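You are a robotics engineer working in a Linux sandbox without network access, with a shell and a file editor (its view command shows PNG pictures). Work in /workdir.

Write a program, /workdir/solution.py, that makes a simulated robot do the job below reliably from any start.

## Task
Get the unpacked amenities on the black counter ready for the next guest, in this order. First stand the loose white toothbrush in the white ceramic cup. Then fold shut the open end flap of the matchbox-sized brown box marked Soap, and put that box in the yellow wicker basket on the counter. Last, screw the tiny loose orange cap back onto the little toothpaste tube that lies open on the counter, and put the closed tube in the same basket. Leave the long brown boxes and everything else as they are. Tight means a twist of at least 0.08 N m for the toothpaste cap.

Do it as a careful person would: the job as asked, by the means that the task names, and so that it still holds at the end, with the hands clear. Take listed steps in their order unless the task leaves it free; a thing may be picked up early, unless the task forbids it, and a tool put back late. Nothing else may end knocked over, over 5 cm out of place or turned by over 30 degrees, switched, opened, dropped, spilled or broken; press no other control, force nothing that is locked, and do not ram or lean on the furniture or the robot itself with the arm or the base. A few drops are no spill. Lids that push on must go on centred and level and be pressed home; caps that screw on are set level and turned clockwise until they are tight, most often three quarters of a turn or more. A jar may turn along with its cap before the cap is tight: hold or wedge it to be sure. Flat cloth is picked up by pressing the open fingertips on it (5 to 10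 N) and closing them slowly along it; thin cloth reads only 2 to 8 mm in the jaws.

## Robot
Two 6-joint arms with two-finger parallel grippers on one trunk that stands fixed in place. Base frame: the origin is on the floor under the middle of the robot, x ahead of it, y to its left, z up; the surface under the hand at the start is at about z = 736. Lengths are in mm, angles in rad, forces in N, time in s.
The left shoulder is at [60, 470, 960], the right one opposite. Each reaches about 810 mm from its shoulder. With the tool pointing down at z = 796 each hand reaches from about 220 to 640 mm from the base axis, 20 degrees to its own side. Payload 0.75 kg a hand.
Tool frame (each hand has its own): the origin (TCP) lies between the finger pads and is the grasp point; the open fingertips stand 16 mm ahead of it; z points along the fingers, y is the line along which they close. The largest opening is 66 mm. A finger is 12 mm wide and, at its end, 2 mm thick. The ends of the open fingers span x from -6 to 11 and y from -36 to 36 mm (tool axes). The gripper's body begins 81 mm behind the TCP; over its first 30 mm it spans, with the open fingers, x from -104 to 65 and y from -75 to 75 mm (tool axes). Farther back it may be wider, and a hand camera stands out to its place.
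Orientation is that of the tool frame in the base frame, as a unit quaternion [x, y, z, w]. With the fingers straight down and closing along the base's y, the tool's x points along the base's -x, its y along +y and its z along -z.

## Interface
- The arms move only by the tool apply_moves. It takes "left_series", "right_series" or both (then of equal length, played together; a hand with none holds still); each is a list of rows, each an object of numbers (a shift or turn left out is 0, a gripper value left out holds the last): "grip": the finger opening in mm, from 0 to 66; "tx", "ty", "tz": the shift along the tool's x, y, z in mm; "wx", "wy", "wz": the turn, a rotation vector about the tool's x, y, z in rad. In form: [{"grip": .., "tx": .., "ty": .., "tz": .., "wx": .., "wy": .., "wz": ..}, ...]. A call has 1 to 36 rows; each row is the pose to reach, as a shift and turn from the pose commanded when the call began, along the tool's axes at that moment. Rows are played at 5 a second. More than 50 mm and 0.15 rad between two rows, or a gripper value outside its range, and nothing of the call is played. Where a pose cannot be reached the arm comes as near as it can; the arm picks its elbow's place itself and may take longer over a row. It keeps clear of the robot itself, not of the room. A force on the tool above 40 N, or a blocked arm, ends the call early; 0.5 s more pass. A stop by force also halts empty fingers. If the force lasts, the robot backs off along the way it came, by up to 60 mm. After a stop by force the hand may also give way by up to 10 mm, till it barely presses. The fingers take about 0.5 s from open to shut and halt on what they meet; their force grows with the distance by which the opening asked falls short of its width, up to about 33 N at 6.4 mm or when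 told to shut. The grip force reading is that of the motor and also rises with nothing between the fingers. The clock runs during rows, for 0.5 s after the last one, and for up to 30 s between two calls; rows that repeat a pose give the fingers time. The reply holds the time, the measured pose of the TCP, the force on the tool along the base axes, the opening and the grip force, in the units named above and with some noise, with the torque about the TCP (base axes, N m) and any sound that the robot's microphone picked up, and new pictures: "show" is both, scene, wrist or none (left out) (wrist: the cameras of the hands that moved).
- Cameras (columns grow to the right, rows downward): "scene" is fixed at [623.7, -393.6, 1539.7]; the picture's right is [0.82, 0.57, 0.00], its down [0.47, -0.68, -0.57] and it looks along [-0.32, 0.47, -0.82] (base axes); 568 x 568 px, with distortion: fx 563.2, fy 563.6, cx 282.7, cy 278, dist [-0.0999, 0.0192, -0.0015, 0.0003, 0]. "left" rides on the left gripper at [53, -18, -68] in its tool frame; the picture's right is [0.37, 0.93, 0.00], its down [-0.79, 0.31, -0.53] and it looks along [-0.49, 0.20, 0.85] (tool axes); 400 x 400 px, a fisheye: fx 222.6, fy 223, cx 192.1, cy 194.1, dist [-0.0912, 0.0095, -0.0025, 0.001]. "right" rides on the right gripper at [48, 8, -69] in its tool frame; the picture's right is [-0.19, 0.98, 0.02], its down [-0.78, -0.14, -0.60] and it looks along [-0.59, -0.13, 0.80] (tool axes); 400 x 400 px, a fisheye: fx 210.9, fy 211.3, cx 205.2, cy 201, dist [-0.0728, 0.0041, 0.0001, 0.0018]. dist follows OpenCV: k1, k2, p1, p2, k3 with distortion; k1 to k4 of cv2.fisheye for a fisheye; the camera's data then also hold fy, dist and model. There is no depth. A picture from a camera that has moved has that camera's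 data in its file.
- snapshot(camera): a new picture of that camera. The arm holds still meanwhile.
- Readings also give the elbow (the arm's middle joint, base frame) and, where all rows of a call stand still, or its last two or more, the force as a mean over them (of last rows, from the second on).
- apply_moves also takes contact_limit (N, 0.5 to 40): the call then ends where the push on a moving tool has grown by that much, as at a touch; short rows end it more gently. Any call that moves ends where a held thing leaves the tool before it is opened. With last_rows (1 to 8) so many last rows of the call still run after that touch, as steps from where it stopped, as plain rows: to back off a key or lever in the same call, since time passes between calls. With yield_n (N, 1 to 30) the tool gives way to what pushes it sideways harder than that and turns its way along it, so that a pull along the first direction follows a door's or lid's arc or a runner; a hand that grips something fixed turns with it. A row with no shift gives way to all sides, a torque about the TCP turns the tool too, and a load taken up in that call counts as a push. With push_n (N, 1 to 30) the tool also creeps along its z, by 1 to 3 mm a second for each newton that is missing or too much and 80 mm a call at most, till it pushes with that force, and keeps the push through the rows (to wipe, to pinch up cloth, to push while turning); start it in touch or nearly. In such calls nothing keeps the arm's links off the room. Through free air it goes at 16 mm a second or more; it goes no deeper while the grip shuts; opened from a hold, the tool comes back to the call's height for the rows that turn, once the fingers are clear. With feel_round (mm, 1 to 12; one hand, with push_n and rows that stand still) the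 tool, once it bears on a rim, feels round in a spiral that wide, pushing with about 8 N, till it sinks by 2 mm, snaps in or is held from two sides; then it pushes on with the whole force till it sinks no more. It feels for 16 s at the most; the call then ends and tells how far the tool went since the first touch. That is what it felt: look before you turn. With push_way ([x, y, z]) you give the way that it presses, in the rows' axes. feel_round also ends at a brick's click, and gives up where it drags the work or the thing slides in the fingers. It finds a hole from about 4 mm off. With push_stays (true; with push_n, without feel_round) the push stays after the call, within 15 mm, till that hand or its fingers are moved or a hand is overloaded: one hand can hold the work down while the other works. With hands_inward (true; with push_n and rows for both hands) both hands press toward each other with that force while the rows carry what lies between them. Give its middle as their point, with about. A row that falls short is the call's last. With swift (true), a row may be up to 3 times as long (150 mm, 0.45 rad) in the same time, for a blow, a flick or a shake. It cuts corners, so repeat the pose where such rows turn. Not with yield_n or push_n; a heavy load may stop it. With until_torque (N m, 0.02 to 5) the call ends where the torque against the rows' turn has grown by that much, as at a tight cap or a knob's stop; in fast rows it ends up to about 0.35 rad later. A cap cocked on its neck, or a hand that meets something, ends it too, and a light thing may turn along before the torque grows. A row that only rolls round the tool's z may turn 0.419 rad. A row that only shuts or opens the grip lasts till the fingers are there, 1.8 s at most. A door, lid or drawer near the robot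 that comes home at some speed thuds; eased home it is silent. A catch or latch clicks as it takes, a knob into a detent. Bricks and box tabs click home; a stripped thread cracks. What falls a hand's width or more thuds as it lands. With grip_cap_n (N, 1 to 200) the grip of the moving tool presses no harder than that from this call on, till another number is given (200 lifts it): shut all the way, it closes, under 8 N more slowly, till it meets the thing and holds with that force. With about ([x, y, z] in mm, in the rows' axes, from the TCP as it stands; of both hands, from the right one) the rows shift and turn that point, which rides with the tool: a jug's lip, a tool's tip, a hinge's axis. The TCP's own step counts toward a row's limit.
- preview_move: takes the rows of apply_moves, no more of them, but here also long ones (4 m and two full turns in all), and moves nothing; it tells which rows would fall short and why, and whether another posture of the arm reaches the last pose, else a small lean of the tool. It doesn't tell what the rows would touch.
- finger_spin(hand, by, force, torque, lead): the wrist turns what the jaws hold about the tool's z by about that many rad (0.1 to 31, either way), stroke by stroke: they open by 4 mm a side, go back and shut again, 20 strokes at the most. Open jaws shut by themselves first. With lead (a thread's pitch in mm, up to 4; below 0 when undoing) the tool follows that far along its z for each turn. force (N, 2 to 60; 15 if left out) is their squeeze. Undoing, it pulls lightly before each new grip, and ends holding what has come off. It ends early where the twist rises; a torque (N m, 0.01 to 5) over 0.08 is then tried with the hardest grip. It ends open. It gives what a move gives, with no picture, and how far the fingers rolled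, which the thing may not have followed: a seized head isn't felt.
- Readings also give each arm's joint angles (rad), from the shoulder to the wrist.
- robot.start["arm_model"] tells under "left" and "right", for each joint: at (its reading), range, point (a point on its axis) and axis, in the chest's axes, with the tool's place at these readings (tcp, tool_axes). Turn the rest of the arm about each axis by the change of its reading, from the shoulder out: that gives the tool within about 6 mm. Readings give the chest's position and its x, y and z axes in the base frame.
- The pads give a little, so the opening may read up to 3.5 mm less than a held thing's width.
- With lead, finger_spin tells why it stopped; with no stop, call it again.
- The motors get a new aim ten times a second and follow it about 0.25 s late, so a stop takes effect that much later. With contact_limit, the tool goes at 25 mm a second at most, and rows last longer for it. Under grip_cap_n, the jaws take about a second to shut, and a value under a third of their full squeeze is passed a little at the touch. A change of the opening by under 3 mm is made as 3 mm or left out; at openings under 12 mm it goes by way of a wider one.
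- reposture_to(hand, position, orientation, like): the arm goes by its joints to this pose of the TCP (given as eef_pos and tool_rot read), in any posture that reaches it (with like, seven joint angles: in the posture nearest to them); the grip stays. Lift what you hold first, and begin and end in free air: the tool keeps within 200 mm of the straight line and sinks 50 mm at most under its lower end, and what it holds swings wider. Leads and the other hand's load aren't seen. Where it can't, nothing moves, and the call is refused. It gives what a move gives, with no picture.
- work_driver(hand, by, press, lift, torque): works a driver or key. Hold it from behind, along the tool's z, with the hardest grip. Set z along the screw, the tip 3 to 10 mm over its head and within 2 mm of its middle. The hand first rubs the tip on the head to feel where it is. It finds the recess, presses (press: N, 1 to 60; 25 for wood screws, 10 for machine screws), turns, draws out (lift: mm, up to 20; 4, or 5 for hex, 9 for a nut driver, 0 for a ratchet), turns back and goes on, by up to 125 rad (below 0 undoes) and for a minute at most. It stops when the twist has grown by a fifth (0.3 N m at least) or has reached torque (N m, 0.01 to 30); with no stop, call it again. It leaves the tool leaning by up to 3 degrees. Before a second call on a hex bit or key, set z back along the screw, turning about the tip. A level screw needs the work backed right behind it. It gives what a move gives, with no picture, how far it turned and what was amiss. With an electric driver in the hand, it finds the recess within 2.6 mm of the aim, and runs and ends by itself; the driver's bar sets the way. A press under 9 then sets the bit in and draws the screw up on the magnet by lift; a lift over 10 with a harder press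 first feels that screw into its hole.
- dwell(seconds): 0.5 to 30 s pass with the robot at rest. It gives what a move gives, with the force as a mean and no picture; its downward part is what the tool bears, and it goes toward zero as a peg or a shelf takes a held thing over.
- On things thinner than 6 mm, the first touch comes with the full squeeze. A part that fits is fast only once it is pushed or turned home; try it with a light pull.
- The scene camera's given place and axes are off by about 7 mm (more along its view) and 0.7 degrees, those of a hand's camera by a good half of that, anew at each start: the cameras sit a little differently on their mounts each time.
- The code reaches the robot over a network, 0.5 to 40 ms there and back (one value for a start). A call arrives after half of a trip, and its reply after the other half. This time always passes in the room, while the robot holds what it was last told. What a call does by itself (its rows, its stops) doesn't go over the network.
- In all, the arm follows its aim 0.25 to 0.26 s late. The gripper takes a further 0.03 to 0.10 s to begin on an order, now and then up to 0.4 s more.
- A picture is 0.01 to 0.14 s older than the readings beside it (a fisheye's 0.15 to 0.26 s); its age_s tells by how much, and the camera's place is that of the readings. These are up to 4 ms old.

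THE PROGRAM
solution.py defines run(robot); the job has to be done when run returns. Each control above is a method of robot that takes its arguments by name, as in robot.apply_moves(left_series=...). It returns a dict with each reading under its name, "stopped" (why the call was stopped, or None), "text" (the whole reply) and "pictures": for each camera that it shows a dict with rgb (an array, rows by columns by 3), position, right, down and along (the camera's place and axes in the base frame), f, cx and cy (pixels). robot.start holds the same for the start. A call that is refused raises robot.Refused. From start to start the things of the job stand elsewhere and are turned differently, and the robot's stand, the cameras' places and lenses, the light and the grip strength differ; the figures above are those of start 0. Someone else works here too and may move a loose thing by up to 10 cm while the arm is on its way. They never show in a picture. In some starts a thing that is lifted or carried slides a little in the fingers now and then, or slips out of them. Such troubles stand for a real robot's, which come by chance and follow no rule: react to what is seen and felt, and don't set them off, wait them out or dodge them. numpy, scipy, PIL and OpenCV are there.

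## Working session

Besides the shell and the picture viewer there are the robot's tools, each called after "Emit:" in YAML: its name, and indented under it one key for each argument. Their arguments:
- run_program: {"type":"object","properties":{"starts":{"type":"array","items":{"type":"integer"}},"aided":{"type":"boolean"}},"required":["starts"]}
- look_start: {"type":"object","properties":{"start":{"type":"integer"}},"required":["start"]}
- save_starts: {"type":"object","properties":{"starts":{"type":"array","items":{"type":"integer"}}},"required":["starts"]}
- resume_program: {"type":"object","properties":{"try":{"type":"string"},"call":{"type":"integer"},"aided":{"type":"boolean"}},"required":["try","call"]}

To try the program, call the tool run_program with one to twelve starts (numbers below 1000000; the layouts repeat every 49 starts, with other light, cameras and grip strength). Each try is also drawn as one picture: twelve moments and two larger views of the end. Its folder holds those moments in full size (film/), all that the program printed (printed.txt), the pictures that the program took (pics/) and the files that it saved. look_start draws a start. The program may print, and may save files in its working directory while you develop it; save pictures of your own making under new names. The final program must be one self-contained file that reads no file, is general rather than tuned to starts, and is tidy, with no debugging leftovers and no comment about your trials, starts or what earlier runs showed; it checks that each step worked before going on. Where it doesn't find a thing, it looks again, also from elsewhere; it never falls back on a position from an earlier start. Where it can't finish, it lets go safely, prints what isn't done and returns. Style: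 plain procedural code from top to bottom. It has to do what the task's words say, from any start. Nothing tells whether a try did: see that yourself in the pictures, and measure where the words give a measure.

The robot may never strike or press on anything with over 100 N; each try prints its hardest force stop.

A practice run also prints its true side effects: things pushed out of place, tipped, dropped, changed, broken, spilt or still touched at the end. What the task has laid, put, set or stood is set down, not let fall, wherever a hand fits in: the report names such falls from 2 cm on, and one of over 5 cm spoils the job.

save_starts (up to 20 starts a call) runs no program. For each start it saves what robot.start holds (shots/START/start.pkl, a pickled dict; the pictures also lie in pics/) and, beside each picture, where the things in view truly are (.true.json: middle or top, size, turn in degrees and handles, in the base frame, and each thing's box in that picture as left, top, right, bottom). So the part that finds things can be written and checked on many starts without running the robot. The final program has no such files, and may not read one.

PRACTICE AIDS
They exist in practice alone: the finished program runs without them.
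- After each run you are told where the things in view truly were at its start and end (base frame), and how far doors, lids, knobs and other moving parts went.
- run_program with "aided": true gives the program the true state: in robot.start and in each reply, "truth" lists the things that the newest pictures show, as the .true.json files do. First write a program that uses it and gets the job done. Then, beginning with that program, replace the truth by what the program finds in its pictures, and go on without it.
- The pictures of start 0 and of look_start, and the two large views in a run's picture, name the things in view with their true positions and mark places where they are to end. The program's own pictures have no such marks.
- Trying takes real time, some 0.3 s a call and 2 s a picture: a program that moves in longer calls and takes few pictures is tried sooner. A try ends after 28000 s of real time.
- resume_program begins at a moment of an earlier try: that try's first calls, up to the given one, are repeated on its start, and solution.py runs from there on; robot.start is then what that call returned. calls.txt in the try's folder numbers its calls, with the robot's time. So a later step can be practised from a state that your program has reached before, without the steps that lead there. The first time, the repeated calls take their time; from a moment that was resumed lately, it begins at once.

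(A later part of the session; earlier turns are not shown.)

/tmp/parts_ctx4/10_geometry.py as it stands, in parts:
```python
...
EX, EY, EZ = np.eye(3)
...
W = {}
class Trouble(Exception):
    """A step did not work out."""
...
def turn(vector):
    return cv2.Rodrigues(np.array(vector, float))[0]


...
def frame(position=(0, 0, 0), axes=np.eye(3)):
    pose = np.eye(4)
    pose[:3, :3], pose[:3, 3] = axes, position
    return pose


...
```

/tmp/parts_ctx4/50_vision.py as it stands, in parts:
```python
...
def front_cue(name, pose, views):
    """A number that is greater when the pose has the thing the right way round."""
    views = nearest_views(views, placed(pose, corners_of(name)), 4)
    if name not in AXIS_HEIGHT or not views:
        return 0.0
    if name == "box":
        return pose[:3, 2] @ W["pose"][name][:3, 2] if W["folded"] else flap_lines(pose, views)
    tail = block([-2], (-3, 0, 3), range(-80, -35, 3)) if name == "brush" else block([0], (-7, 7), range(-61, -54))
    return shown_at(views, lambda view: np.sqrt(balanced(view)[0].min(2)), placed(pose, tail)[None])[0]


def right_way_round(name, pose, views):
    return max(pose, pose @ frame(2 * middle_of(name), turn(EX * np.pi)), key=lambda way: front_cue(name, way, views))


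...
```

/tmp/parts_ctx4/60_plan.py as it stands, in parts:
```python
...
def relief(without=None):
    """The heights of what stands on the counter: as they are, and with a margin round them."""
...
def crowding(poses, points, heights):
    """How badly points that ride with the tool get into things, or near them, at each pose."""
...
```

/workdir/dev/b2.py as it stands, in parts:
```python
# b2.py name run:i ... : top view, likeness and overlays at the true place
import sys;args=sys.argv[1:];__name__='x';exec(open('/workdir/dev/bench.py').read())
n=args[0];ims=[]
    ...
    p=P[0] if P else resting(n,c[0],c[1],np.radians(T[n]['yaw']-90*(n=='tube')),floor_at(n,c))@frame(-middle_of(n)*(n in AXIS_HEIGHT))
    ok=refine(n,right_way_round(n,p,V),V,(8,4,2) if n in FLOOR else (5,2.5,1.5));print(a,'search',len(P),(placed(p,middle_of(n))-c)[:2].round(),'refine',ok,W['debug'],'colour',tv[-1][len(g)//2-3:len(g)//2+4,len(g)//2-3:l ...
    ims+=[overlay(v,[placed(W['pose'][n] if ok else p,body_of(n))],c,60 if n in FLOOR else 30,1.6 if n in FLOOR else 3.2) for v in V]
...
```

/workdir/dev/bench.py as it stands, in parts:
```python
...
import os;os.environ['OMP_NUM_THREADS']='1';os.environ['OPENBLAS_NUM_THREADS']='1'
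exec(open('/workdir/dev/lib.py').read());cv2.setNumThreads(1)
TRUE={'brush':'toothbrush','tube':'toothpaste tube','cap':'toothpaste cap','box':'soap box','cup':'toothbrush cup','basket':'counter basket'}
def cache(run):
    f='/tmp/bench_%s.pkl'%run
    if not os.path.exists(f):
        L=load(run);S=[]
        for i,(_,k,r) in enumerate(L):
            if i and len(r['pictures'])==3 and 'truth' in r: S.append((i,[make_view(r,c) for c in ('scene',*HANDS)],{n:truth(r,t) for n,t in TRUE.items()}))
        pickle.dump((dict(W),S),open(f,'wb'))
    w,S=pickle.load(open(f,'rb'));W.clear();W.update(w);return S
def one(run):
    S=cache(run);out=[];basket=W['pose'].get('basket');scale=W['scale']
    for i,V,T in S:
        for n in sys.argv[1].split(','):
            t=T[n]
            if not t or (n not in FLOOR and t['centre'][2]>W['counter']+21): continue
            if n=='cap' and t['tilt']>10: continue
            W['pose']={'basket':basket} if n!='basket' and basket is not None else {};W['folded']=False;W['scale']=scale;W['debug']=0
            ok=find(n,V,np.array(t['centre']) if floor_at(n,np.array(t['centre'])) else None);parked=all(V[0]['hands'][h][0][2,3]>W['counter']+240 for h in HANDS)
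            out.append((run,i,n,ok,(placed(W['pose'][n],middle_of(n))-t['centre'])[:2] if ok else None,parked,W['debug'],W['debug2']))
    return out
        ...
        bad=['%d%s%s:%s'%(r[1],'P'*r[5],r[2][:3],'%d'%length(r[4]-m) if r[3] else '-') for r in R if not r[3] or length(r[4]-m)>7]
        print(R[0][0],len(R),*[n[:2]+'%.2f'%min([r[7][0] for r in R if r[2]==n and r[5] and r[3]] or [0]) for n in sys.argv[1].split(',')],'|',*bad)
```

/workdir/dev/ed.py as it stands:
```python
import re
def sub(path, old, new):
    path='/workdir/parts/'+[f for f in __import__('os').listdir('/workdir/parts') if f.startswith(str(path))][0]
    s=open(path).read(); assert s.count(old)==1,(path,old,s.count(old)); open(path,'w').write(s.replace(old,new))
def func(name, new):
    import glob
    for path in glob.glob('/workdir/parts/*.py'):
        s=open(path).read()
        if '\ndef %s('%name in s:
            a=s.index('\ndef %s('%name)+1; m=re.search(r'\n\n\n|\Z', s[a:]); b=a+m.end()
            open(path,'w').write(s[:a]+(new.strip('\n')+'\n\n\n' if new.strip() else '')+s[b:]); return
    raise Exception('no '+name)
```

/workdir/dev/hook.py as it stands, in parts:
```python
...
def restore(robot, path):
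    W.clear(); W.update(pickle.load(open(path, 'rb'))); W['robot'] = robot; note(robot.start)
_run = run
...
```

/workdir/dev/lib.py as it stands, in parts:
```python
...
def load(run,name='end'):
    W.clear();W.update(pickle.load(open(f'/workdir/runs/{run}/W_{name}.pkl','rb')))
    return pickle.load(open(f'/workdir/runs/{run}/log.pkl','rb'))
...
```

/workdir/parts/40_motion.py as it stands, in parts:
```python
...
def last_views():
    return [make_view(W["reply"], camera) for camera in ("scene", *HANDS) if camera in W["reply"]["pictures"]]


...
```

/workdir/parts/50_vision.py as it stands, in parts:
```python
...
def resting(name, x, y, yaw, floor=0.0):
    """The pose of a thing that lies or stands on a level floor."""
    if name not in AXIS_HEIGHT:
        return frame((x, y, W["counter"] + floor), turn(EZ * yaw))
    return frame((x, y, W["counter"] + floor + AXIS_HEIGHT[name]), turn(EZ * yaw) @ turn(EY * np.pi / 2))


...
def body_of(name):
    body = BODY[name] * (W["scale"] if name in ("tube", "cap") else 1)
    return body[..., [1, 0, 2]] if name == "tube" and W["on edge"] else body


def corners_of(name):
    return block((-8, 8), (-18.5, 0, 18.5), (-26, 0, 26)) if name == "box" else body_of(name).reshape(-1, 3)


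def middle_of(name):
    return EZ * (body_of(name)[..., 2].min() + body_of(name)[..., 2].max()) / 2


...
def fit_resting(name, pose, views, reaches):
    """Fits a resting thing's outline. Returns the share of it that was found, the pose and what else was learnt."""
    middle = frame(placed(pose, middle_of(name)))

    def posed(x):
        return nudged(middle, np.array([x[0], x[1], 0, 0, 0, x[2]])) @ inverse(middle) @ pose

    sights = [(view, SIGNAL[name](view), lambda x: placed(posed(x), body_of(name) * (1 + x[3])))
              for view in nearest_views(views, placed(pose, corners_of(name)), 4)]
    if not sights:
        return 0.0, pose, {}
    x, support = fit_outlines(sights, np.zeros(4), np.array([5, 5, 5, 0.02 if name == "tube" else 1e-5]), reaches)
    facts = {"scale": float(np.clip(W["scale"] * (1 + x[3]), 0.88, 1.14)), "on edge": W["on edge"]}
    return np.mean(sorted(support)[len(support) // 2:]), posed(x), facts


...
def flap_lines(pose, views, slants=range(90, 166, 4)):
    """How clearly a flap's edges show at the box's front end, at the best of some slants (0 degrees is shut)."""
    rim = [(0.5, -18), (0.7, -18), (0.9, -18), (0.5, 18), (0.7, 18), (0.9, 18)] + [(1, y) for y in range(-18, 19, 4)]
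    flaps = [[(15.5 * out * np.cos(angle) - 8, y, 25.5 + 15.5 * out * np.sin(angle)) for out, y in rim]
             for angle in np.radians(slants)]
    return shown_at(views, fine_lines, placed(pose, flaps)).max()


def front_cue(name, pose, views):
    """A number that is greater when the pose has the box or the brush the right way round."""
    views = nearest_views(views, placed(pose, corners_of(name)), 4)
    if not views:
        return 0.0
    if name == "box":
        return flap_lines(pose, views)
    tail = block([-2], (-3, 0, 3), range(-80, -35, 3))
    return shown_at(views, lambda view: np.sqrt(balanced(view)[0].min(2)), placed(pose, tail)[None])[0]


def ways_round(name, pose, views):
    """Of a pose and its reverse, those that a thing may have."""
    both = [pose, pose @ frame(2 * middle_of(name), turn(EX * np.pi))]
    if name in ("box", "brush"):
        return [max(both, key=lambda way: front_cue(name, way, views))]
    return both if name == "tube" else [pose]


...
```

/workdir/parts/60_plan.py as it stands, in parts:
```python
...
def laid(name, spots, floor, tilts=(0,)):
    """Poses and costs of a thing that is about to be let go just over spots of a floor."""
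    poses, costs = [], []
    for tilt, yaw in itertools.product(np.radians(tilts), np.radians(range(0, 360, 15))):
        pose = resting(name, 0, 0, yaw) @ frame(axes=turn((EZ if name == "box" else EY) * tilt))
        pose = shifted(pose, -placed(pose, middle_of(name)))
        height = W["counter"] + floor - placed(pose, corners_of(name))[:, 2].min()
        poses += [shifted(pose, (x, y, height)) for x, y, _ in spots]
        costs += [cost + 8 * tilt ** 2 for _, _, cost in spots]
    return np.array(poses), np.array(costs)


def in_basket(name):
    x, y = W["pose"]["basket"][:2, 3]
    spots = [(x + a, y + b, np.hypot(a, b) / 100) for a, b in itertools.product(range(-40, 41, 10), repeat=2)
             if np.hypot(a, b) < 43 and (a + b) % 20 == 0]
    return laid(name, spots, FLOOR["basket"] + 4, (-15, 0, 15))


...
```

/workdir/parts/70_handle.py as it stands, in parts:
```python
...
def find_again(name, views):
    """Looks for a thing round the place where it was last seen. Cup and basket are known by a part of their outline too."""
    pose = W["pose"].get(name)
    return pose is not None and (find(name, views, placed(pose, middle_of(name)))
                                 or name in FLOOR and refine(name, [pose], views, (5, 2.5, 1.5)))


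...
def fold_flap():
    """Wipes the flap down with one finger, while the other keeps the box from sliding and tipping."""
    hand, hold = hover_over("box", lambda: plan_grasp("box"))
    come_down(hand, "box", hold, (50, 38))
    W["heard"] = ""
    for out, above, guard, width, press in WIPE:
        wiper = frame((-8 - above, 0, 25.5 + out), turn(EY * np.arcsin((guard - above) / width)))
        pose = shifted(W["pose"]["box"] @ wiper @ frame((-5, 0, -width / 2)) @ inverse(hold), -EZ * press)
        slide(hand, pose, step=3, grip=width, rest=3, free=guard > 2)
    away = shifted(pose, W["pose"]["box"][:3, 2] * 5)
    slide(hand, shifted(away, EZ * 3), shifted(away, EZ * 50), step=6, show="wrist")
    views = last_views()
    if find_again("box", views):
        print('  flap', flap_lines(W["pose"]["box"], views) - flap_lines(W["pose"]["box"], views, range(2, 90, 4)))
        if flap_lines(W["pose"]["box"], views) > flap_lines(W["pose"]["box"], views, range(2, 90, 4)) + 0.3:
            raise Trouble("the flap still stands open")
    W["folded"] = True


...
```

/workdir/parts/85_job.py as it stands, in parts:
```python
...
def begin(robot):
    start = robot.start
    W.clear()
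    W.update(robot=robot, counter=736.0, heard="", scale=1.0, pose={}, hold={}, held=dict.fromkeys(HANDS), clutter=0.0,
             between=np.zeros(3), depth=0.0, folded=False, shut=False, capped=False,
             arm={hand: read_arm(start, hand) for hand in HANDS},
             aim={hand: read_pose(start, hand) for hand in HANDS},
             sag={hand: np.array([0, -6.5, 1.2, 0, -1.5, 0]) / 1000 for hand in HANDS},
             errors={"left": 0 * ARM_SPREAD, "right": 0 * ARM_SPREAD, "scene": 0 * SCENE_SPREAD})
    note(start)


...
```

```bash
cd /workdir && python3 - <<'EOF'
exec(open('/workdir/dev/ed.py').read())
sub(50,'        return flap_lines(pose, views)\n','        return pose[:3, 2] @ W["pose"][name][:3, 2] if W["folded"] else flap_lines(pose, views)\n')
sub(70,'''    views = last_views()
    if find_again("box", views):''','''    views, W["folded"] = last_views(), True
    if find_again("box", views):''')
sub(70,'''            raise Trouble("the flap still stands open")
    W["folded"] = True
''','''            W["folded"] = False
            raise Trouble("the flap still stands open")
''')
s=open('/workdir/parts/50_vision.py').read().replace('W["on edge"]','W["on_edge"]').replace('"on edge":','"on_edge":');open('/workdir/parts/50_vision.py','w').write(s)
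sub(50,'''    for W["on_edge"] in (not on_edge, on_edge) if name == "tube" else (on_edge,):
        fits''','''    for state in (not on_edge, on_edge) if name == "tube" else (on_edge,):
        W["on_edge"] = state
        fits''')
sub(85,'capped=False,','capped=False, on_edge=False,')
sub(60,'''    spots = [(x + a, y + b, np.hypot(a, b) / 100) for a''','''    spots = [(x + a, y + b, abs(np.hypot(a, b) - 30) / 12) for a''')
sub(60,'''    poses, costs = [], []
    for tilt, yaw in itertools.product(np.radians(tilts), np.radians(range(0, 360, 15))):
        pose = resting(name, 0, 0, yaw) @ frame(axes=turn((EZ if name == "box" else EY) * tilt))
''','''    poses, costs, heights = [], [], relief(name)
    for tilt, yaw in itertools.product(np.radians(tilts), np.radians(range(0, 360, 15))):
        settled = np.array([resting(name, x, y, yaw, floor) @ frame(-middle_of(name) * (name != "cap")) for x, y, _ in spots])
        pose = resting(name, 0, 0, yaw) @ frame(axes=turn((EZ if name == "box" else EY) * tilt))
''')
sub(60,'''        costs += [cost + 8 * tilt ** 2 for _, _, cost in spots]
    return np.array(poses), np.array(costs)''','''        costs.append(np.array(spots)[:, 2] + 8 * tilt ** 2 + crowding(settled, corners_of(name), heights))
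    return np.array(poses), np.concatenate(costs)''')
s=open('/workdir/dev/bench.py').read().replace("W['folded']=False;","W['folded']=W['on_edge']=False;").replace("W['debug2']))","W['debug2'],W['on_edge']))").replace("'|',*bad)","'|',*bad,*['E%d%s'%(r[1],r[6]) for r in R if r[8]])").replace("W.update(w);","W.update(w);W['on_edge']=False;")
open('/workdir/dev/bench.py','w').write(s)
s=open('/workdir/dev/b2.py').read().replace("right_way_round(","ways_round(");open('/workdir/dev/b2.py','w').write(s)
s=open('/workdir/dev/lib.py').read().replace("    W.clear();W.update(pickle","    W.clear();W['on_edge']=False;W.update(pickle");open('/workdir/dev/lib.py','w').write(s)
s=open('/workdir/dev/hook.py').read().replace("W.clear(); W.update(pickle","W.clear(); W['on_edge'] = False; W.update(pickle");open('/workdir/dev/hook.py','w').write(s)
EOF
time python3 dev/bench.py box,tube,brush 028_start6 033 037_start13 039 044
```

```text
028_start6 22 bo0.87 tu1.10 br0.85 |
033_start2 11 bo0.91 tu1.05 br0.94 | 49box:- E37[0.74 0.87 0.74 0.8 ]
033_start7 11 bo0.93 tu1.05 br0.63 | 44bru:11
033_start8 8 bo0.92 tu1.03 br0.93 |
033_start9 11 bo0.93 tu1.12 br0.91 |
037_start13 25 bo0.73 tu0.64 br0.76 | 212Ptub:10 E212[0.7  0.83 0.73 0.79]
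039_start10 34 bo0.84 tu0.55 br0.94 |
039_start12 30 bo0.81 tu0.32 br0.83 | 213Pbox:12 E213[0.85 0.87 0.8  0.77]
039_start16 34 bo0.83 tu0.92 br0.89 | 196Pbox:8
039_start5 30 bo0.85 tu0.89 br0.90 | E15[0.7  0.95 0.71 0.94]
044_start0 31 bo0.87 tu1.05 br0.75 |
044_start1 33 bo0.76 tu1.03 br0.88 |
044_start11 36 bo0.76 tu1.04 br0.82 |
044_start17 34 bo0.82 tu0.93 br0.88 |
044_start18 32 bo0.83 tu0.80 br0.82 |
044_start2 36 bo0.85 tu0.87 br0.93 |
044_start61 17 bo0.80 tu1.02 br0.86 |
044_start7 32 bo0.81 tu0.91 br0.66 |
real	2m11.519s
user	4m11.519s
sys	0m1.645s
```

```bash
cd /workdir && ls parts exp dev && wc -l parts/* && cat build.sh exp/full.py dev/hook.py && cat parts/10* parts/20* parts/30*
```

```text
dev:
an1.py
an2.py
an3.py
an4.py
an5.py
an6.py
b2.py
base0.py
bench.py
cam.py
ed.py
h.py
hook.py
kin.py
lib.py
mont.py
n.py
o.sh
o2.sh
p.py
pk.py
pk2.py
reg.py
shape.py
summ.py
t1.py
t2.py
t3.py
t4.py
t5.py
t6.py
tw.py
x.py

exp:
e1.py
e10.py
e11.py
e12.py
e13.py
e14.py
e15.py
e16.py
e17.py
e18.py
e19.py
e2.py
e20.py
e21.py
e22.py
e23.py
e24.py
e25.py
e26.py
e27.py
e28.py
e29.py
e3.py
e30.py
e31.py
e32.py
e4.py
e5.py
e6.py
e7.py
e8.py
e9.py
full.py
m.py

parts:
10_geometry.py
20_camera.py
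30_calib.py
40_motion.py
45_outline.py
50_vision.py
60_plan.py
70_handle.py
80_screw.py
85_job.py
  158 parts/10_geometry.py
   98 parts/20_camera.py
  121 parts/30_calib.py
  122 parts/40_motion.py
   75 parts/45_outline.py
  254 parts/50_vision.py
  183 parts/60_plan.py
  277 parts/70_handle.py
  199 parts/80_screw.py
  103 parts/85_job.py
 1590 total
#!/bin/bash
# usage: build.sh experiment.py  -> dev build of solution.py
cd /workdir; cat parts/[1-8]*.py "$@" dev/hook.py > solution.py; python3 -m py_compile solution.py
def run(robot):
    first = 0
    if robot.start['time_s'] > 0:
        resume(robot, '*/W_s?.pkl'); first = W['step'] + 1
    else:
        begin(robot)
    for number, (_, *step) in enumerate(STEPS):
        if not first <= number <= LAST: continue
        for _ in range(TRIES):
            if attempt(*step):
                break
            clear_hands()
        else:
            print("Not done:", "; ".join(words for words, *_ in STEPS[number:]))
            return
        W['step'] = number; keep('s%d' % number)
    say('DONE')
LAST, TRIES = 5, 2
# ---- development only
import pickle, time, traceback
np.set_printoptions(suppress=True, linewidth=200, precision=2)
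LOG = []
class Spy:
    def __init__(s, robot):
        s.r = robot; s.start = robot.start; s.Refused = robot.Refused; s.n = 0
        LOG.append(('start', {}, robot.start))
    def __getattr__(s, name):
        def call(**kw):
            r = getattr(s.r, name)(**kw); s.n += 1
            LOG.append((name, kw, r))
            extra = {k: v for k, v in r.items() if not k.startswith(('left_', 'right_', 'chest')) and k not in ('text', 'time_s', 'truth', 'pictures', 'stops so far') and 'joints allow' not in k and v}
            if extra: print('  [%d]' % s.n, str(extra)[:75])
            return r
        return call
def say(*a):
    print('[%d t=%.0f]' % (W['robot'].n, W['reply'].get('time_s', -1)), *a)
def state(h):
    r = W['reply']
    return '%s p=%s F=%s T=%s op=%s/%s' % (h, tool(h)[:3, 3] - EZ * W['counter'], r[h + '_wrist_force'], r[h + '_wrist_torque'], r[h + '_opening'], r[h + '_grasp_force'])
def truth(name, r=None):
    for t in (r or W['reply']).get('truth', []):
        if t['name'] == name and 'centre' in t and ('flap' not in name or t['centre'][0] < 640 or t['now'] > 1): return t
def keep(name):
    pickle.dump({k: v for k, v in W.items() if k != 'robot'}, open('W_%s.pkl' % name, 'wb'))
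    say('KEEP', name)
def restore(robot, path):
    W.clear(); W['on_edge'] = False; W.update(pickle.load(open(path, 'rb'))); W['robot'] = robot; note(robot.start)
_run = run
def run(robot):
    try:
        _run(Spy(robot))
    except Exception:
        print(traceback.format_exc())
    finally:
        pickle.dump(LOG, open('log.pkl', 'wb'))
        keep('end')
        print('\n' * 2600)
def tc():
    a, b = truth('toothpaste tube'), truth('toothpaste cap')
    if a and b: return 'tube %s %s/%s cap %s %s/%s d=%.1f' % (a['centre'], a['yaw'], a['tilt'], b['centre'], b['yaw'], b['tilt'], length(np.subtract(a['centre'], b['centre'])))
def rep(k):
    r = W['reply']; n = neck()[:3, 2]
    a, b = truth('toothpaste tube'), truth('toothpaste cap')
    say(k, cap_on_neck().round(1), 'q%.1f' % angles('right')[5], 'F%.0f' % (n @ r['right_wrist_force']), r['right_opening'], *['d=%.1f %d/%d' % (length(np.subtract(a['centre'], b['centre'])) - a['size'][2] / 2 - b['size'][2] / 2, a['tilt'], b['tilt'])] if a and b and r['pictures'] else [])
def resume(robot, pattern):
    import glob
    for f in sorted(glob.glob('/workdir/runs/' + pattern)):
        r = pickle.load(open(f, 'rb'))['reply']
        if abs(r['time_s'] - robot.start['time_s']) < 0.2 and length(np.subtract(r['right_eef_pos'], robot.start['right_eef_pos'])) < 1.5:
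            return restore(robot, f)
    raise Exception('no state')
def resume_at(robot, run, name):
    restore(robot, '/workdir/runs/%s/W_%s.pkl' % (run, name))
    L = pickle.load(open('/workdir/runs/%s/log.pkl' % run, 'rb'))
    A = {h: read_pose(L[0][2], h) for h in HANDS}
    for n, k, r in L:
        if r['time_s'] > robot.start['time_s'] + 0.2: break
        for h in HANDS:
            if h + '_series' in k:
                v = [k[h + '_series'][-1].get(a, 0) for a in ROW_KEYS]; A[h] = read_pose(r, h) if r['stopped'] else A[h] @ frame(v[:3], turn(v[3:]))
    W['aim'] = A
import itertools

import cv2
import numpy as np
from scipy.optimize import least_squares
from scipy.spatial.transform import Rotation

HANDS = ("left", "right")
OTHER = {"left": "right", "right": "left"}
SIDE = {"left": 1.0, "right": -1.0}
JOINTS = [0, 1, 3, 4, 5, 6]
EX, EY, EZ = np.eye(3)
TIP = 16.0

W = {}


class Trouble(Exception):
    """A step did not work out."""


# ---------------------------------------------------------------- geometry

def unit(v):
    v = np.asarray(v, float)
    return v / (np.linalg.norm(v, axis=-1, keepdims=True) + 1e-12)


def length(v):
    return float(np.linalg.norm(v))


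def turn(vector):
    return cv2.Rodrigues(np.array(vector, float))[0]


def turn_of(matrix):
    return Rotation.from_matrix(matrix).as_rotvec()


def heading(angle):
    return np.array([np.cos(angle), np.sin(angle), 0.0])


def frame(position=(0, 0, 0), axes=np.eye(3)):
    pose = np.eye(4)
    pose[:3, :3], pose[:3, 3] = axes, position
    return pose


def inverse(pose):
    return frame(-pose[:3, :3].T @ pose[:3, 3], pose[:3, :3].T)


def placed(pose, points):
    return np.asarray(points, float) @ pose[:3, :3].T + pose[:3, 3]


def shifted(pose, shift):
    return frame(pose[:3, 3] + shift, pose[:3, :3])


def nudged(pose, change):
    """The pose shifted by change[:3] and turned in place by change[3:] degrees."""
    return frame(pose[:3, 3] + change[:3], turn(np.radians(change[3:6])) @ pose[:3, :3])


def pointing_down(yaw, pitch=0.0, lean=0.0):
    """Tool axes with -x along the heading yaw and the fingers swung toward it by pitch."""
    return turn(EZ * yaw) @ turn(EX * lean) @ turn(-EY * pitch) @ np.diag([-1.0, 1.0, -1.0])


# -------------------------------------------------------------- kinematics

def chain(arm, angles):
    pose = np.eye(4)
    for axis, point, angle in zip(arm["axes"], arm["points"], angles):
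        spin = turn(axis * angle)
        pose = pose @ frame(point - spin @ point, spin)
    return pose


def read_arm(start, hand):
    """The arm's joint axes and tool pose with all joints at zero."""
    model = start["arm_model"][hand]
    chest = EZ * start["chest position"][2]
    given = {"axes": unit(np.array(model["axis"])[JOINTS]), "points": np.array(model["point"])[JOINTS] + chest}
    back = -np.array(model["at"])[JOINTS]
    links = [chain(given, back[:k]) for k in range(7)]
    tool = frame(model["tcp"] + chest, turn(turn_of(np.array(model["tool_axes"]).T)))
    return {"axes": np.array([links[k][:3, :3] @ given["axes"][k] for k in range(6)]),
            "points": np.array([placed(links[k], given["points"][k]) for k in range(6)]),
            "tool": links[6] @ tool, "range": np.array(model["range"])[JOINTS]}


def forward(hand, angles):
    return chain(W["arm"][hand], angles) @ W["arm"][hand]["tool"]


def angle_about(axis, a, b):
    return np.arctan2(axis @ np.cross(a, b), a @ b - (axis @ a) * (axis @ b))


def backward(hand, pose):
    """Joint angles for a pose as the motors read it (elbow up, wrist bent down), or None."""
    arm = W["arm"][hand]
    axes, (_, shoulder, elbow, _, wrist, _) = arm["axes"], arm["points"]
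    aim = pose
    for _ in range(2):
        whole = aim @ inverse(arm["tool"])
        reach = placed(whole, wrist) - shoulder
        upper, fore = elbow - shoulder, wrist - elbow
        bend = (reach @ reach - upper @ upper - fore @ fore) / (2 * length(upper) * length(fore))
        if abs(bend) >= 1:
            return None
        q = np.zeros(6)
        q[0] = angle_about(axes[0], np.cross(axes[1], EZ), reach)
        q[2] = np.arccos(bend) - angle_about(axes[2], upper, fore)
        q[1] = angle_about(axes[1], upper + turn(axes[2] * q[2]) @ fore, turn(-axes[0] * q[0]) @ reach)
        basis = np.column_stack([axes[3], axes[4], np.cross(axes[3], axes[4])])
        rest = basis.T @ chain(arm, q[:3])[:3, :3].T @ whole[:3, :3] @ basis
        q[3] = np.arctan2(rest[1, 0], -rest[2, 0])
        q[4] = np.arccos(np.clip(rest[0, 0], -1, 1))
        q[5] = np.arctan2(rest[0, 1], rest[0, 2]) * np.sign(axes[3] @ axes[5])
        aim = pose @ inverse(forward(hand, q)) @ aim
    return q


def true_pose(hand, angles, errors=None):
    """Where the tool really is at these joint readings, by the calibrated errors."""
    errors = W["errors"][hand] if errors is None else errors
    return stand(hand, errors) @ forward(hand, angles + np.radians(errors[:6]))


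def stand(hand, errors):
    shoulder = frame(W["arm"][hand]["points"][1])
    return nudged(shoulder, errors[12:18]) @ inverse(shoulder)


def angles_for(hand, pose):
    """The joint readings at which the tool really has this pose, or None."""
    errors = W["errors"][hand]
    q = backward(hand, inverse(stand(hand, errors)) @ pose)
    return None if q is None else q - np.radians(errors[:6])


def read_pose(reply, hand):
    return frame(reply[hand + "_eef_pos"], Rotation.from_quat(reply[hand + "_tool_rot"]).as_matrix())


def read_angles(reply, hand):
    """The joint readings, refined by the finer reading of the tool's position."""
    q = np.array(reply[hand + "_joint angles"])[JOINTS]
    position = forward(hand, q)[:3, 3]
    slopes = np.array([(forward(hand, q + step)[:3, 3] - position) * 1e4 for step in np.eye(6) * 1e-4]).T
    return q + np.linalg.pinv(slopes) @ (reply[hand + "_eef_pos"] - position)


# ----------------------------------------------------------------- cameras

def blur(image, sigma):
    return cv2.GaussianBlur(image, (0, 0), sigma)


def lens(picture, points):
    """Pixels of points that are given in the camera's axes."""
    k = picture["dist"]
    x, y, z = points[..., 0], points[..., 1], points[..., 2]
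    if picture["model"] == "fisheye":
        across = np.hypot(x, y) + 1e-9
        angle = np.arctan2(across, z)
        a2 = np.minimum(angle * angle, 2.0)
        scale = angle * (1 + a2 * (k[0] + a2 * (k[1] + a2 * (k[2] + a2 * k[3])))) / across
        u, v = x * scale, y * scale
    else:
        x, y = x / np.maximum(z, 1e-3), y / np.maximum(z, 1e-3)
        r2 = np.minimum(x * x + y * y, 1.0)
        scale = 1 + r2 * (k[0] + r2 * (k[1] + r2 * k[4]))
        u = x * scale + 2 * k[2] * x * y + k[3] * (r2 + 2 * x * x)
        v = y * scale + k[2] * (r2 + 2 * y * y) + 2 * k[3] * x * y
    return np.stack([u * picture["f"] + picture["cx"], v * picture["fy"] + picture["cy"]], -1)


def pixels(view, points):
    return lens(view["picture"], placed(inverse(view["pose"]), points))


def sample(image, at):
    at = np.asarray(at, np.float32)
    return cv2.remap(image, at[..., 0], at[..., 1], cv2.INTER_LINEAR)


def on_level(pose, rays, height):
    """Where rays in a camera's axes meet a level plane."""
    ways = rays @ pose[:3, :3].T
    return pose[:3, 3] + ways * ((height - pose[2, 3]) / ways[..., 2:])


def finger_hulls(opening):
    sections = (((-8, 14), (-5, 8), 20), ((-22, 24), (-5, 40), -38), ((-22, 28), (-5, 40), -70))
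    return [np.array([(x, side * (opening / 2 + y), z) for xs, ys, z in sections for x in xs for y in ys])
            for side in (-1, 1)]


def block(xs, ys, zs):
    return np.array(list(itertools.product(xs, ys, zs)), float)


def arm_hulls(reply, hand):
    """Convex pieces that cover an arm and its hand."""
    pose = true_pose(hand, read_angles(reply, hand))
    hulls = finger_hulls(reply[hand + "_opening"])
    hulls += [block((-35, 35), (-78, 78), (-75, -125)), block((-110, 72), (-35, 35), (-55, -140))]
    joints = [W["arm"][hand]["points"][1], reply[hand + "_elbow"], placed(pose, -200 * EZ), placed(pose, -120 * EZ)]
    cube = block(*[(-42, 42)] * 3)
    return [placed(pose, hull) for hull in hulls] + [np.vstack([cube + a, cube + b]) for a, b in zip(joints, joints[1:])]


def blank_out(view, mask, hull):
    ahead = placed(inverse(view["pose"]), hull)
    ahead = ahead[ahead[:, 2] > 0]
    if len(ahead) > 2:
        cv2.fillConvexPoly(mask, cv2.convexHull(lens(view["picture"], ahead).astype(np.int32)), 0)


def camera_pose(view, errors=None):
    errors = W["errors"][view["camera"]] if errors is None else errors
    if view["camera"] == "scene":
        return nudged(view["given"], errors)
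    return true_pose(view["camera"], view["angles"], errors) @ nudged(view["mount"], errors[6:12])


def make_view(reply, camera):
    """A picture with its camera's pose and a mask of the pixels that the robot does not hide."""
    picture = reply["pictures"][camera]
    axes = np.array([picture["right"], picture["down"], picture["along"]]).T
    view = {"camera": camera, "picture": picture, "given": frame(picture["position"], turn(turn_of(axes)))}
    free = np.ones(picture["rgb"].shape[:2], np.uint8)
    if camera in HANDS:
        view["angles"] = read_angles(reply, camera)
        view["mount"] = inverse(forward(camera, view["angles"])) @ view["given"]
        radius = lens(picture, np.array([0.82, 0.0, 0.57]))[0] - picture["cx"]
        free = cv2.circle(0 * free, (int(picture["cx"]), int(picture["cy"])), int(radius), 1, -1)
    view["pose"] = camera_pose(view)
    view["hands"] = {hand: (true_pose(hand, read_angles(reply, hand)), reply[hand + "_opening"]) for hand in HANDS}
    hulls = {hand: arm_hulls(reply, hand) for hand in HANDS}
    view["framed"] = np.pad(free[2:-2, 2:-2], 2)
    view["clear"] = view["framed"].copy()
    for hull in [hull for hand in HANDS if hand != camera for hull in hulls[hand][2:]]:
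        blank_out(view, view["clear"], hull)
    view["free"] = view["clear"].copy()
    for hull in hulls["left"][:2] + hulls["right"][:2]:
        blank_out(view, view["free"], hull)
    return view


# ------------------------------- calibration on the counter's marble pattern

CELL = 1.5
GRID = np.stack(np.meshgrid(np.arange(180, 740, CELL), np.arange(-460, 460, CELL), indexing="ij"), -1)
ARM_SPREAD = np.array([1.5, 0.5, 0.5, 3, 3, 3, 4, 4, 5, 0.4, 0.4, 0.4, 1.5, 1.5, 1.5, 0.2, 0.2, 0.01])
SCENE_SPREAD = np.array([8, 8, 8, 0.6, 0.6, 0.6])


def pattern(view):
    """The bare counter's pattern as seen from straight above, and how well each cell is seen."""
    ground = np.dstack([GRID, np.full(GRID.shape[:2], W["counter"])])
    at = pixels(view, ground)
    colour = sample(view["picture"]["rgb"].astype(np.float32), at)
    away = np.linalg.norm(ground - view["pose"][:3, 3], axis=2)
    above = view["pose"][2, 3] - W["counter"]
    coarse = away * away / above / view["picture"]["f"]
    bare = (sample(view["free"], at) > 0) & (coarse < 5) & (above > 0.3 * away)
    if bare.sum() < 100:
        return np.zeros(bare.shape, np.float32), np.zeros(bare.shape, np.float32)
    grey, soft = colour.mean(2), blur(colour, 1.0)
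    tint = np.log((soft[..., 0] + 10) / (soft[..., 2] + 10))
    things = (grey > 2.6 * np.median(grey[bare]) + 10) | (np.abs(tint - np.median(tint[bare])) > 0.16)
    bare = (bare & (cv2.dilate(things.astype(np.uint8), np.ones((7, 7))) == 0)).astype(np.float32)

    def mean(values, sigma):
        return blur(values * bare, sigma) / (blur(bare, sigma) + 1e-3)

    shade = np.log(grey + 8)
    spots = mean(shade, 1.1) - mean(shade, 5)
    return spots * bare / (np.sqrt(mean(spots * spots, 6)) + 0.004), (bare / (1 + coarse ** 2)).astype(np.float32)


def mosaic(views):
    patterns = [pattern(view) for view in views]
    weight = sum(seen for _, seen in patterns)
    return sum(spots * seen for spots, seen in patterns) / (weight + 1e-6), weight


def match_patches(view, chart, reach):
    """Finds patches of the chart in the view: their cell numbers and their rays in the camera's axes."""
    half = 16
    spots, seen = pattern(view)
    spots = np.pad(spots, reach)
    full = [cv2.blur((weight > 0.01).astype(np.float32), (2 * half + 1,) * 2) > 0.7 for weight in (seen, chart[1])]
    cells, places = [], []
    for i, j in itertools.product(*(range(half, n - half, half) for n in seen.shape)):
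        if not (full[0][i, j] and full[1][i, j]):
            continue
        score = cv2.matchTemplate(spots[i - half:i + half + 1 + 2 * reach, j - half:j + half + 1 + 2 * reach],
                                  chart[0][i - half:i + half + 1, j - half:j + half + 1], cv2.TM_CCORR_NORMED)
        _, best, _, (b, a) = cv2.minMaxLoc(score)
        if best > 0.35 and 0 < min(a, b) and max(a, b) < 2 * reach:
            before, after = score[[a - 1, a], [b, b - 1]], score[[a + 1, a], [b, b + 1]]
            shift = np.array([a, b]) - reach + (after - before) / (2 * (2 * best - after - before) + 1e-9)
            cells.append(i * GRID.shape[1] + j)
            places.append([*(GRID[i, j] + shift * CELL), W["counter"]])
    return np.array(cells, int), placed(inverse(view["pose"]), np.reshape(places, (-1, 3)))


def register(view, chart, reaches):
    """Moves the view's pose until its pattern lies on the chart, and keeps the matches that agree."""
    first, change = view["pose"], np.zeros(6)
    view["cells"] = np.zeros(0, int)
    for reach in reaches:
        cells, rays = match_patches(view, chart, reach)
        goals = GRID.reshape(-1, 2)[cells]

        def misses(x):
            return on_level(nudged(first, x), rays, W["counter"])[:, :2] - goals

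        agree = np.ones(len(cells), bool)
        if reach > 10 and len(cells) >= 10:
            agree = cv2.estimateAffine2D(misses(change) + goals, goals, ransacReprojThreshold=4, maxIters=5000)[1].ravel() > 0
        if agree.sum() < 10:
            view["pose"] = first
            return False
        change = least_squares(lambda x: np.append(misses(x)[agree], x / [20, 20, 20, 5, 5, 5]), change,
                               loss="soft_l1", f_scale=0.7, max_nfev=15).x
        view["pose"] = nudged(first, change)
    agree = np.linalg.norm(misses(change), axis=1) < 1.8
    if agree.sum() < max(12, 0.5 * len(agree)):
        view["pose"] = first
        return False
    view["cells"], view["rays"] = cells[agree], rays[agree]
    return True


def adjust(views):
    """Fits joint offsets, camera mounts and the counter's height so that all views agree."""
    views = [view for view in views if len(view["cells"])]
    _, spot, count = np.unique(np.concatenate([view["cells"] for view in views]), return_inverse=True, return_counts=True)
    spread = np.concatenate([ARM_SPREAD, ARM_SPREAD, SCENE_SPREAD])

    def split(x):
        return dict(zip(("left", "right", "scene"), np.split(x[1:], [len(ARM_SPREAD), 2 * len(ARM_SPREAD)])))

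    def misses(x):
        errors = split(x)
        hits = np.concatenate([on_level(camera_pose(view, errors[view["camera"]]), view["rays"], x[0]) for view in views])
        apart = [hits[:, k] - (np.bincount(spot, hits[:, k]) / count)[spot] for k in (0, 1)]
        return np.concatenate([apart[0] / 3, apart[1] / 3, x[1:] / spread])

    guess = np.concatenate([[W["counter"]], W["errors"]["left"], W["errors"]["right"], W["errors"]["scene"]])
    fit = least_squares(misses, guess, x_scale=np.append(5, spread), max_nfev=12)
    W["counter"], W["errors"] = float(fit.x[0]), split(fit.x)
    return 3 * float(np.std(fit.fun[:-len(spread)]))


def calibrate(views):
    """Calibrates from the scene picture (the first view) and pictures of both hands."""
    known = views[:1]
    for reaches in ((36, 8, 4), (14, 4), (4,)):
        chart = mosaic(known)
        known = [view for view in views if register(view, chart, reaches)]
        scatter = adjust(known)
        for view in views:
            view["pose"] = camera_pose(view)
    W["views"], W["chart"] = known, mosaic(known)
    return scatter
```

```bash
cd /workdir && cat parts/40* parts/45*
```

```text
# ------------------------------------------------------------------ motion

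STICTION = np.array([2.2, 17.5, 6.0, 1.8, 3.6, 2.3]) / 1000
ROW_KEYS = ("tx", "ty", "tz", "wx", "wy", "wz")


def angles(hand):
    return W["angles"][hand]


def tool(hand):
    return true_pose(hand, angles(hand))


def opening(hand):
    return W["reply"][hand + "_opening"]


def note(reply):
    W["reply"], W["angles"] = reply, {hand: read_angles(reply, hand) for hand in HANDS}
    W["heard"] += str(reply.get("heard", ""))
    return reply


def row_to(start, pose, grip):
    step = inverse(start) @ pose
    row = dict(zip(ROW_KEYS, map(float, [*step[:3, 3], *turn_of(step[:3, :3])])))
    if grip is not None:
        row["grip"] = float(grip)
    return row


def play(paths, grips=None, show="none", **options):
    """Sends the motors through lists of poses, one per hand, and returns the reason of a stop."""
    count = max(map(len, paths.values()))
    paths = {hand: list(path) + [path[-1]] * (count - len(path)) for hand, path in paths.items()}
    for first in range(0, count, 20):
        rows = {hand + "_series": [row_to(W["aim"][hand], pose, (grips or {}).get(hand)) for pose in path[first:first + 20]]
                for hand, path in paths.items()}
        reply = note(W["robot"].apply_moves(show=show if first + 20 >= count else "none", **rows, **options))
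        if reply["stopped"]:
            W["aim"] = {hand: read_pose(reply, hand) for hand in HANDS}
            return reply["stopped"]
        W["aim"].update({hand: path[:first + 20][-1] for hand, path in paths.items()})
    return None


def follow(routes, grips=None, rest=4, free=True, **options):
    """Leads the joints through lists of angles, ahead of them by as much as their friction holds back."""
    paths, before = {}, {hand: angles(hand) for hand in routes}
    ways = {}
    for hand, route in routes.items():
        way, last, paths[hand] = np.zeros(6), before[hand], []
        for q in route:
            way = np.clip(way + (q - last) / 0.0015, -1, 1)
            paths[hand].append(forward(hand, q + W["sag"][hand] + STICTION * way))
            last = q
        paths[hand] += paths[hand][-1:] * rest
        ways[hand] = way
    stop = play(paths, grips, **options)
    if free and not stop:
        for hand, route in routes.items():
            ahead = route[-1] + W["sag"][hand] + STICTION * ways[hand] - angles(hand)
            slid = (np.abs(angles(hand) - before[hand]) > 0.003) & (np.abs(ways[hand]) == 1)
            shown = np.where(slid, ahead - STICTION * ways[hand], np.clip(W["sag"][hand], ahead - STICTION, ahead + STICTION))
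            W["sag"][hand] = np.clip(0.7 * W["sag"][hand] + 0.3 * shown, -0.03, 0.03)
    return stop


def small_steps(poses, step):
    return all(length(a[:3, 3] - b[:3, 3]) <= step and length(turn_of(a[:3, :3].T @ b[:3, :3])) <= 0.1
               for a, b in zip(poses, poses[1:]))


def swing_route(hand, goal, step=28):
    """Angles on the way to a pose, joint by joint."""
    start, end = angles(hand), angles_for(hand, goal)
    if end is None:
        raise Trouble("a pose is out of the %s arm's reach" % hand)
    for count in itertools.count(1):
        route = np.linspace(start, end, count + 1)
        if small_steps([forward(hand, q) for q in route], step):
            return list(route[1:])


def line_route(hand, corners, step=12):
    """Angles on straight lines through poses."""
    route, start = [], tool(hand)
    for goal in corners:
        shift, spin = goal[:3, 3] - start[:3, 3], turn_of(goal[:3, :3] @ start[:3, :3].T)
        count = int(max(length(shift) / step, length(spin) / 0.09)) + 1
        route += [angles_for(hand, frame(start[:3, 3] + shift * k / count, turn(spin * k / count) @ start[:3, :3]))
                  for k in range(1, count + 1)]
        start = goal
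    if any(q is None for q in route) or np.abs(np.diff([angles(hand)] + route, axis=0)).max() > 0.6:
        raise Trouble("a path is out of the %s arm's reach" % hand)
    return route


def check(stop):
    if stop:
        raise Trouble(stop)


def slide(hand, *corners, step=12, grip=None, **options):
    check(follow({hand: line_route(hand, corners, step)}, {hand: grip}, **options))


def set_grip(hand, width, force=200):
    check(play({hand: [W["aim"][hand]] * 3}, {hand: width}, grip_cap_n=force))


def last_views():
    return [make_view(W["reply"], camera) for camera in ("scene", *HANDS) if camera in W["reply"]["pictures"]]


def glance(show="both", hands=HANDS):
    """Pictures from where the cameras are."""
    check(play({hand: [W["aim"][hand]] for hand in hands}, show=show))
    return last_views()


# ------------------------------------------------- fitting shapes to outlines

def rings(profile, corners=20):
    """A body along z, as a stack of ellipses given by rows of z and the two half axes."""
    around = np.linspace(0, 2 * np.pi, corners, endpoint=False)
    return np.array([np.column_stack([a * np.cos(around), b * np.sin(around), z + 0 * around]) for z, a, b in profile])


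def behind_fingers(view, points):
    """Which points a finger of either hand hides from the camera."""
    ways = unit(view["pose"][:3, 3] - points)
    sight = points[:, None] + ways[:, None] * np.arange(3, 60, 1.5)[:, None]
    hidden = np.zeros(len(points), bool)
    for pose, width in view["hands"].values():
        x, y, z = np.moveaxis(placed(inverse(pose), sight), -1, 0)
        back, out = TIP + 0.7 - z, np.abs(y) - width / 2
        hidden |= ((back > 0) & (np.abs(x - 2.5) < 6 + 0.25 * back) & (out > 0) & (out < 3.5 + 0.55 * back)).any(1)
    return hidden


def outline(view, body):
    """Points on a body's outline, as mixes of its corners, and their outward normals in the picture."""
    at = pixels(view, body).reshape(-1, 2).astype(np.float32)
    count = body.shape[1]
    hulls = [k * count + cv2.convexHull(at[k * count:(k + 2) * count], returnPoints=False)[:, 0] for k in range(len(body) - 1)]
    mixes, normals = [], []
    for hull in hulls:
        sides = at[np.roll(hull, -1)] - at[hull]
        run = np.append(0, np.cumsum(np.linalg.norm(sides, axis=1)))
        places = np.interp(np.arange(0, run[-1], max(1.5, run[-1] / 150)), run, np.arange(len(run)))
        side, part = places.astype(int) % len(hull), places[:, None] % 1
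        mixes.append(np.eye(len(at))[hull[side]] * (1 - part) + np.eye(len(at))[np.roll(hull, -1)[side]] * part)
        normals.append(unit(sides[side, ::-1] * [1, -1]))
    mixes, normals = np.concatenate(mixes), np.concatenate(normals)
    outer = [all(cv2.pointPolygonTest(at[hull], point, False) < 0 for hull in hulls) for point in mixes @ at + normals]
    shown = outer & ~behind_fingers(view, mixes @ body.reshape(-1, 3)) & (sample(view["clear"], [mixes @ at])[0] > 0)
    return mixes[shown], normals[shown]


def find_edges(view, body, signal, reach):
    """For each outline point the place within reach (mm) where the signal falls off most, and its weight."""
    mixes, normals = outline(view, body)
    if not len(mixes):
        return mixes, normals, normals, np.zeros(0)
    at = mixes @ pixels(view, body).reshape(-1, 2)
    reach = max(2.0, reach * view["picture"]["f"] / length(body.mean((0, 1)) - view["pose"][:3, 3]))
    offsets = np.arange(-np.ceil(4 * reach) - 2, np.ceil(4 * reach) + 3) / 4
    levels = sample(signal, at[:, None] + normals[:, None] * offsets[:, None])
    falls, offsets = levels[:, :-4] - levels[:, 4:], offsets[2:-2]
    best = (falls * (1 - 0.5 * (offsets / reach) ** 2)).argmax(1)
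    strength = falls[np.arange(len(at)), best]
    return mixes, normals, at + normals * offsets[best, None], np.clip(2 * strength - 0.5, 0, 1)


def fit_outlines(sights, guess, spread, reaches=(5, 3, 1.5, 1)):
    """Fits numbers so that bodies match their pictures. A sight is a view, its signal and the body by the numbers.

    Returns the numbers and, for each sight, the share of its outline that was found in place."""
    x = guess = np.array(guess, float)
    for reach in reaches:
        edges = [find_edges(view, body(x), signal, reach) for view, signal, body in sights]

        def gaps(x):
            return [((mixes @ pixels(view, body(x)).reshape(-1, 2) - places) * normals).sum(1)
                    for (view, _, body), (mixes, normals, places, _) in zip(sights, edges)]

        def misses(x):
            gap = np.concatenate(gaps(x))
            soft = gap / (1 + (gap / (0.5 * reach)) ** 2) ** 0.35
            return np.append(soft * np.concatenate([edge[3] for edge in edges]), (x - guess) / spread)

        x = least_squares(misses, x, x_scale=spread, max_nfev=8).x
    return x, [float(((np.abs(gap) < 1.2) * edge[3]).sum() / (len(gap) + 3)) for gap, edge in zip(gaps(x), edges)]
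```

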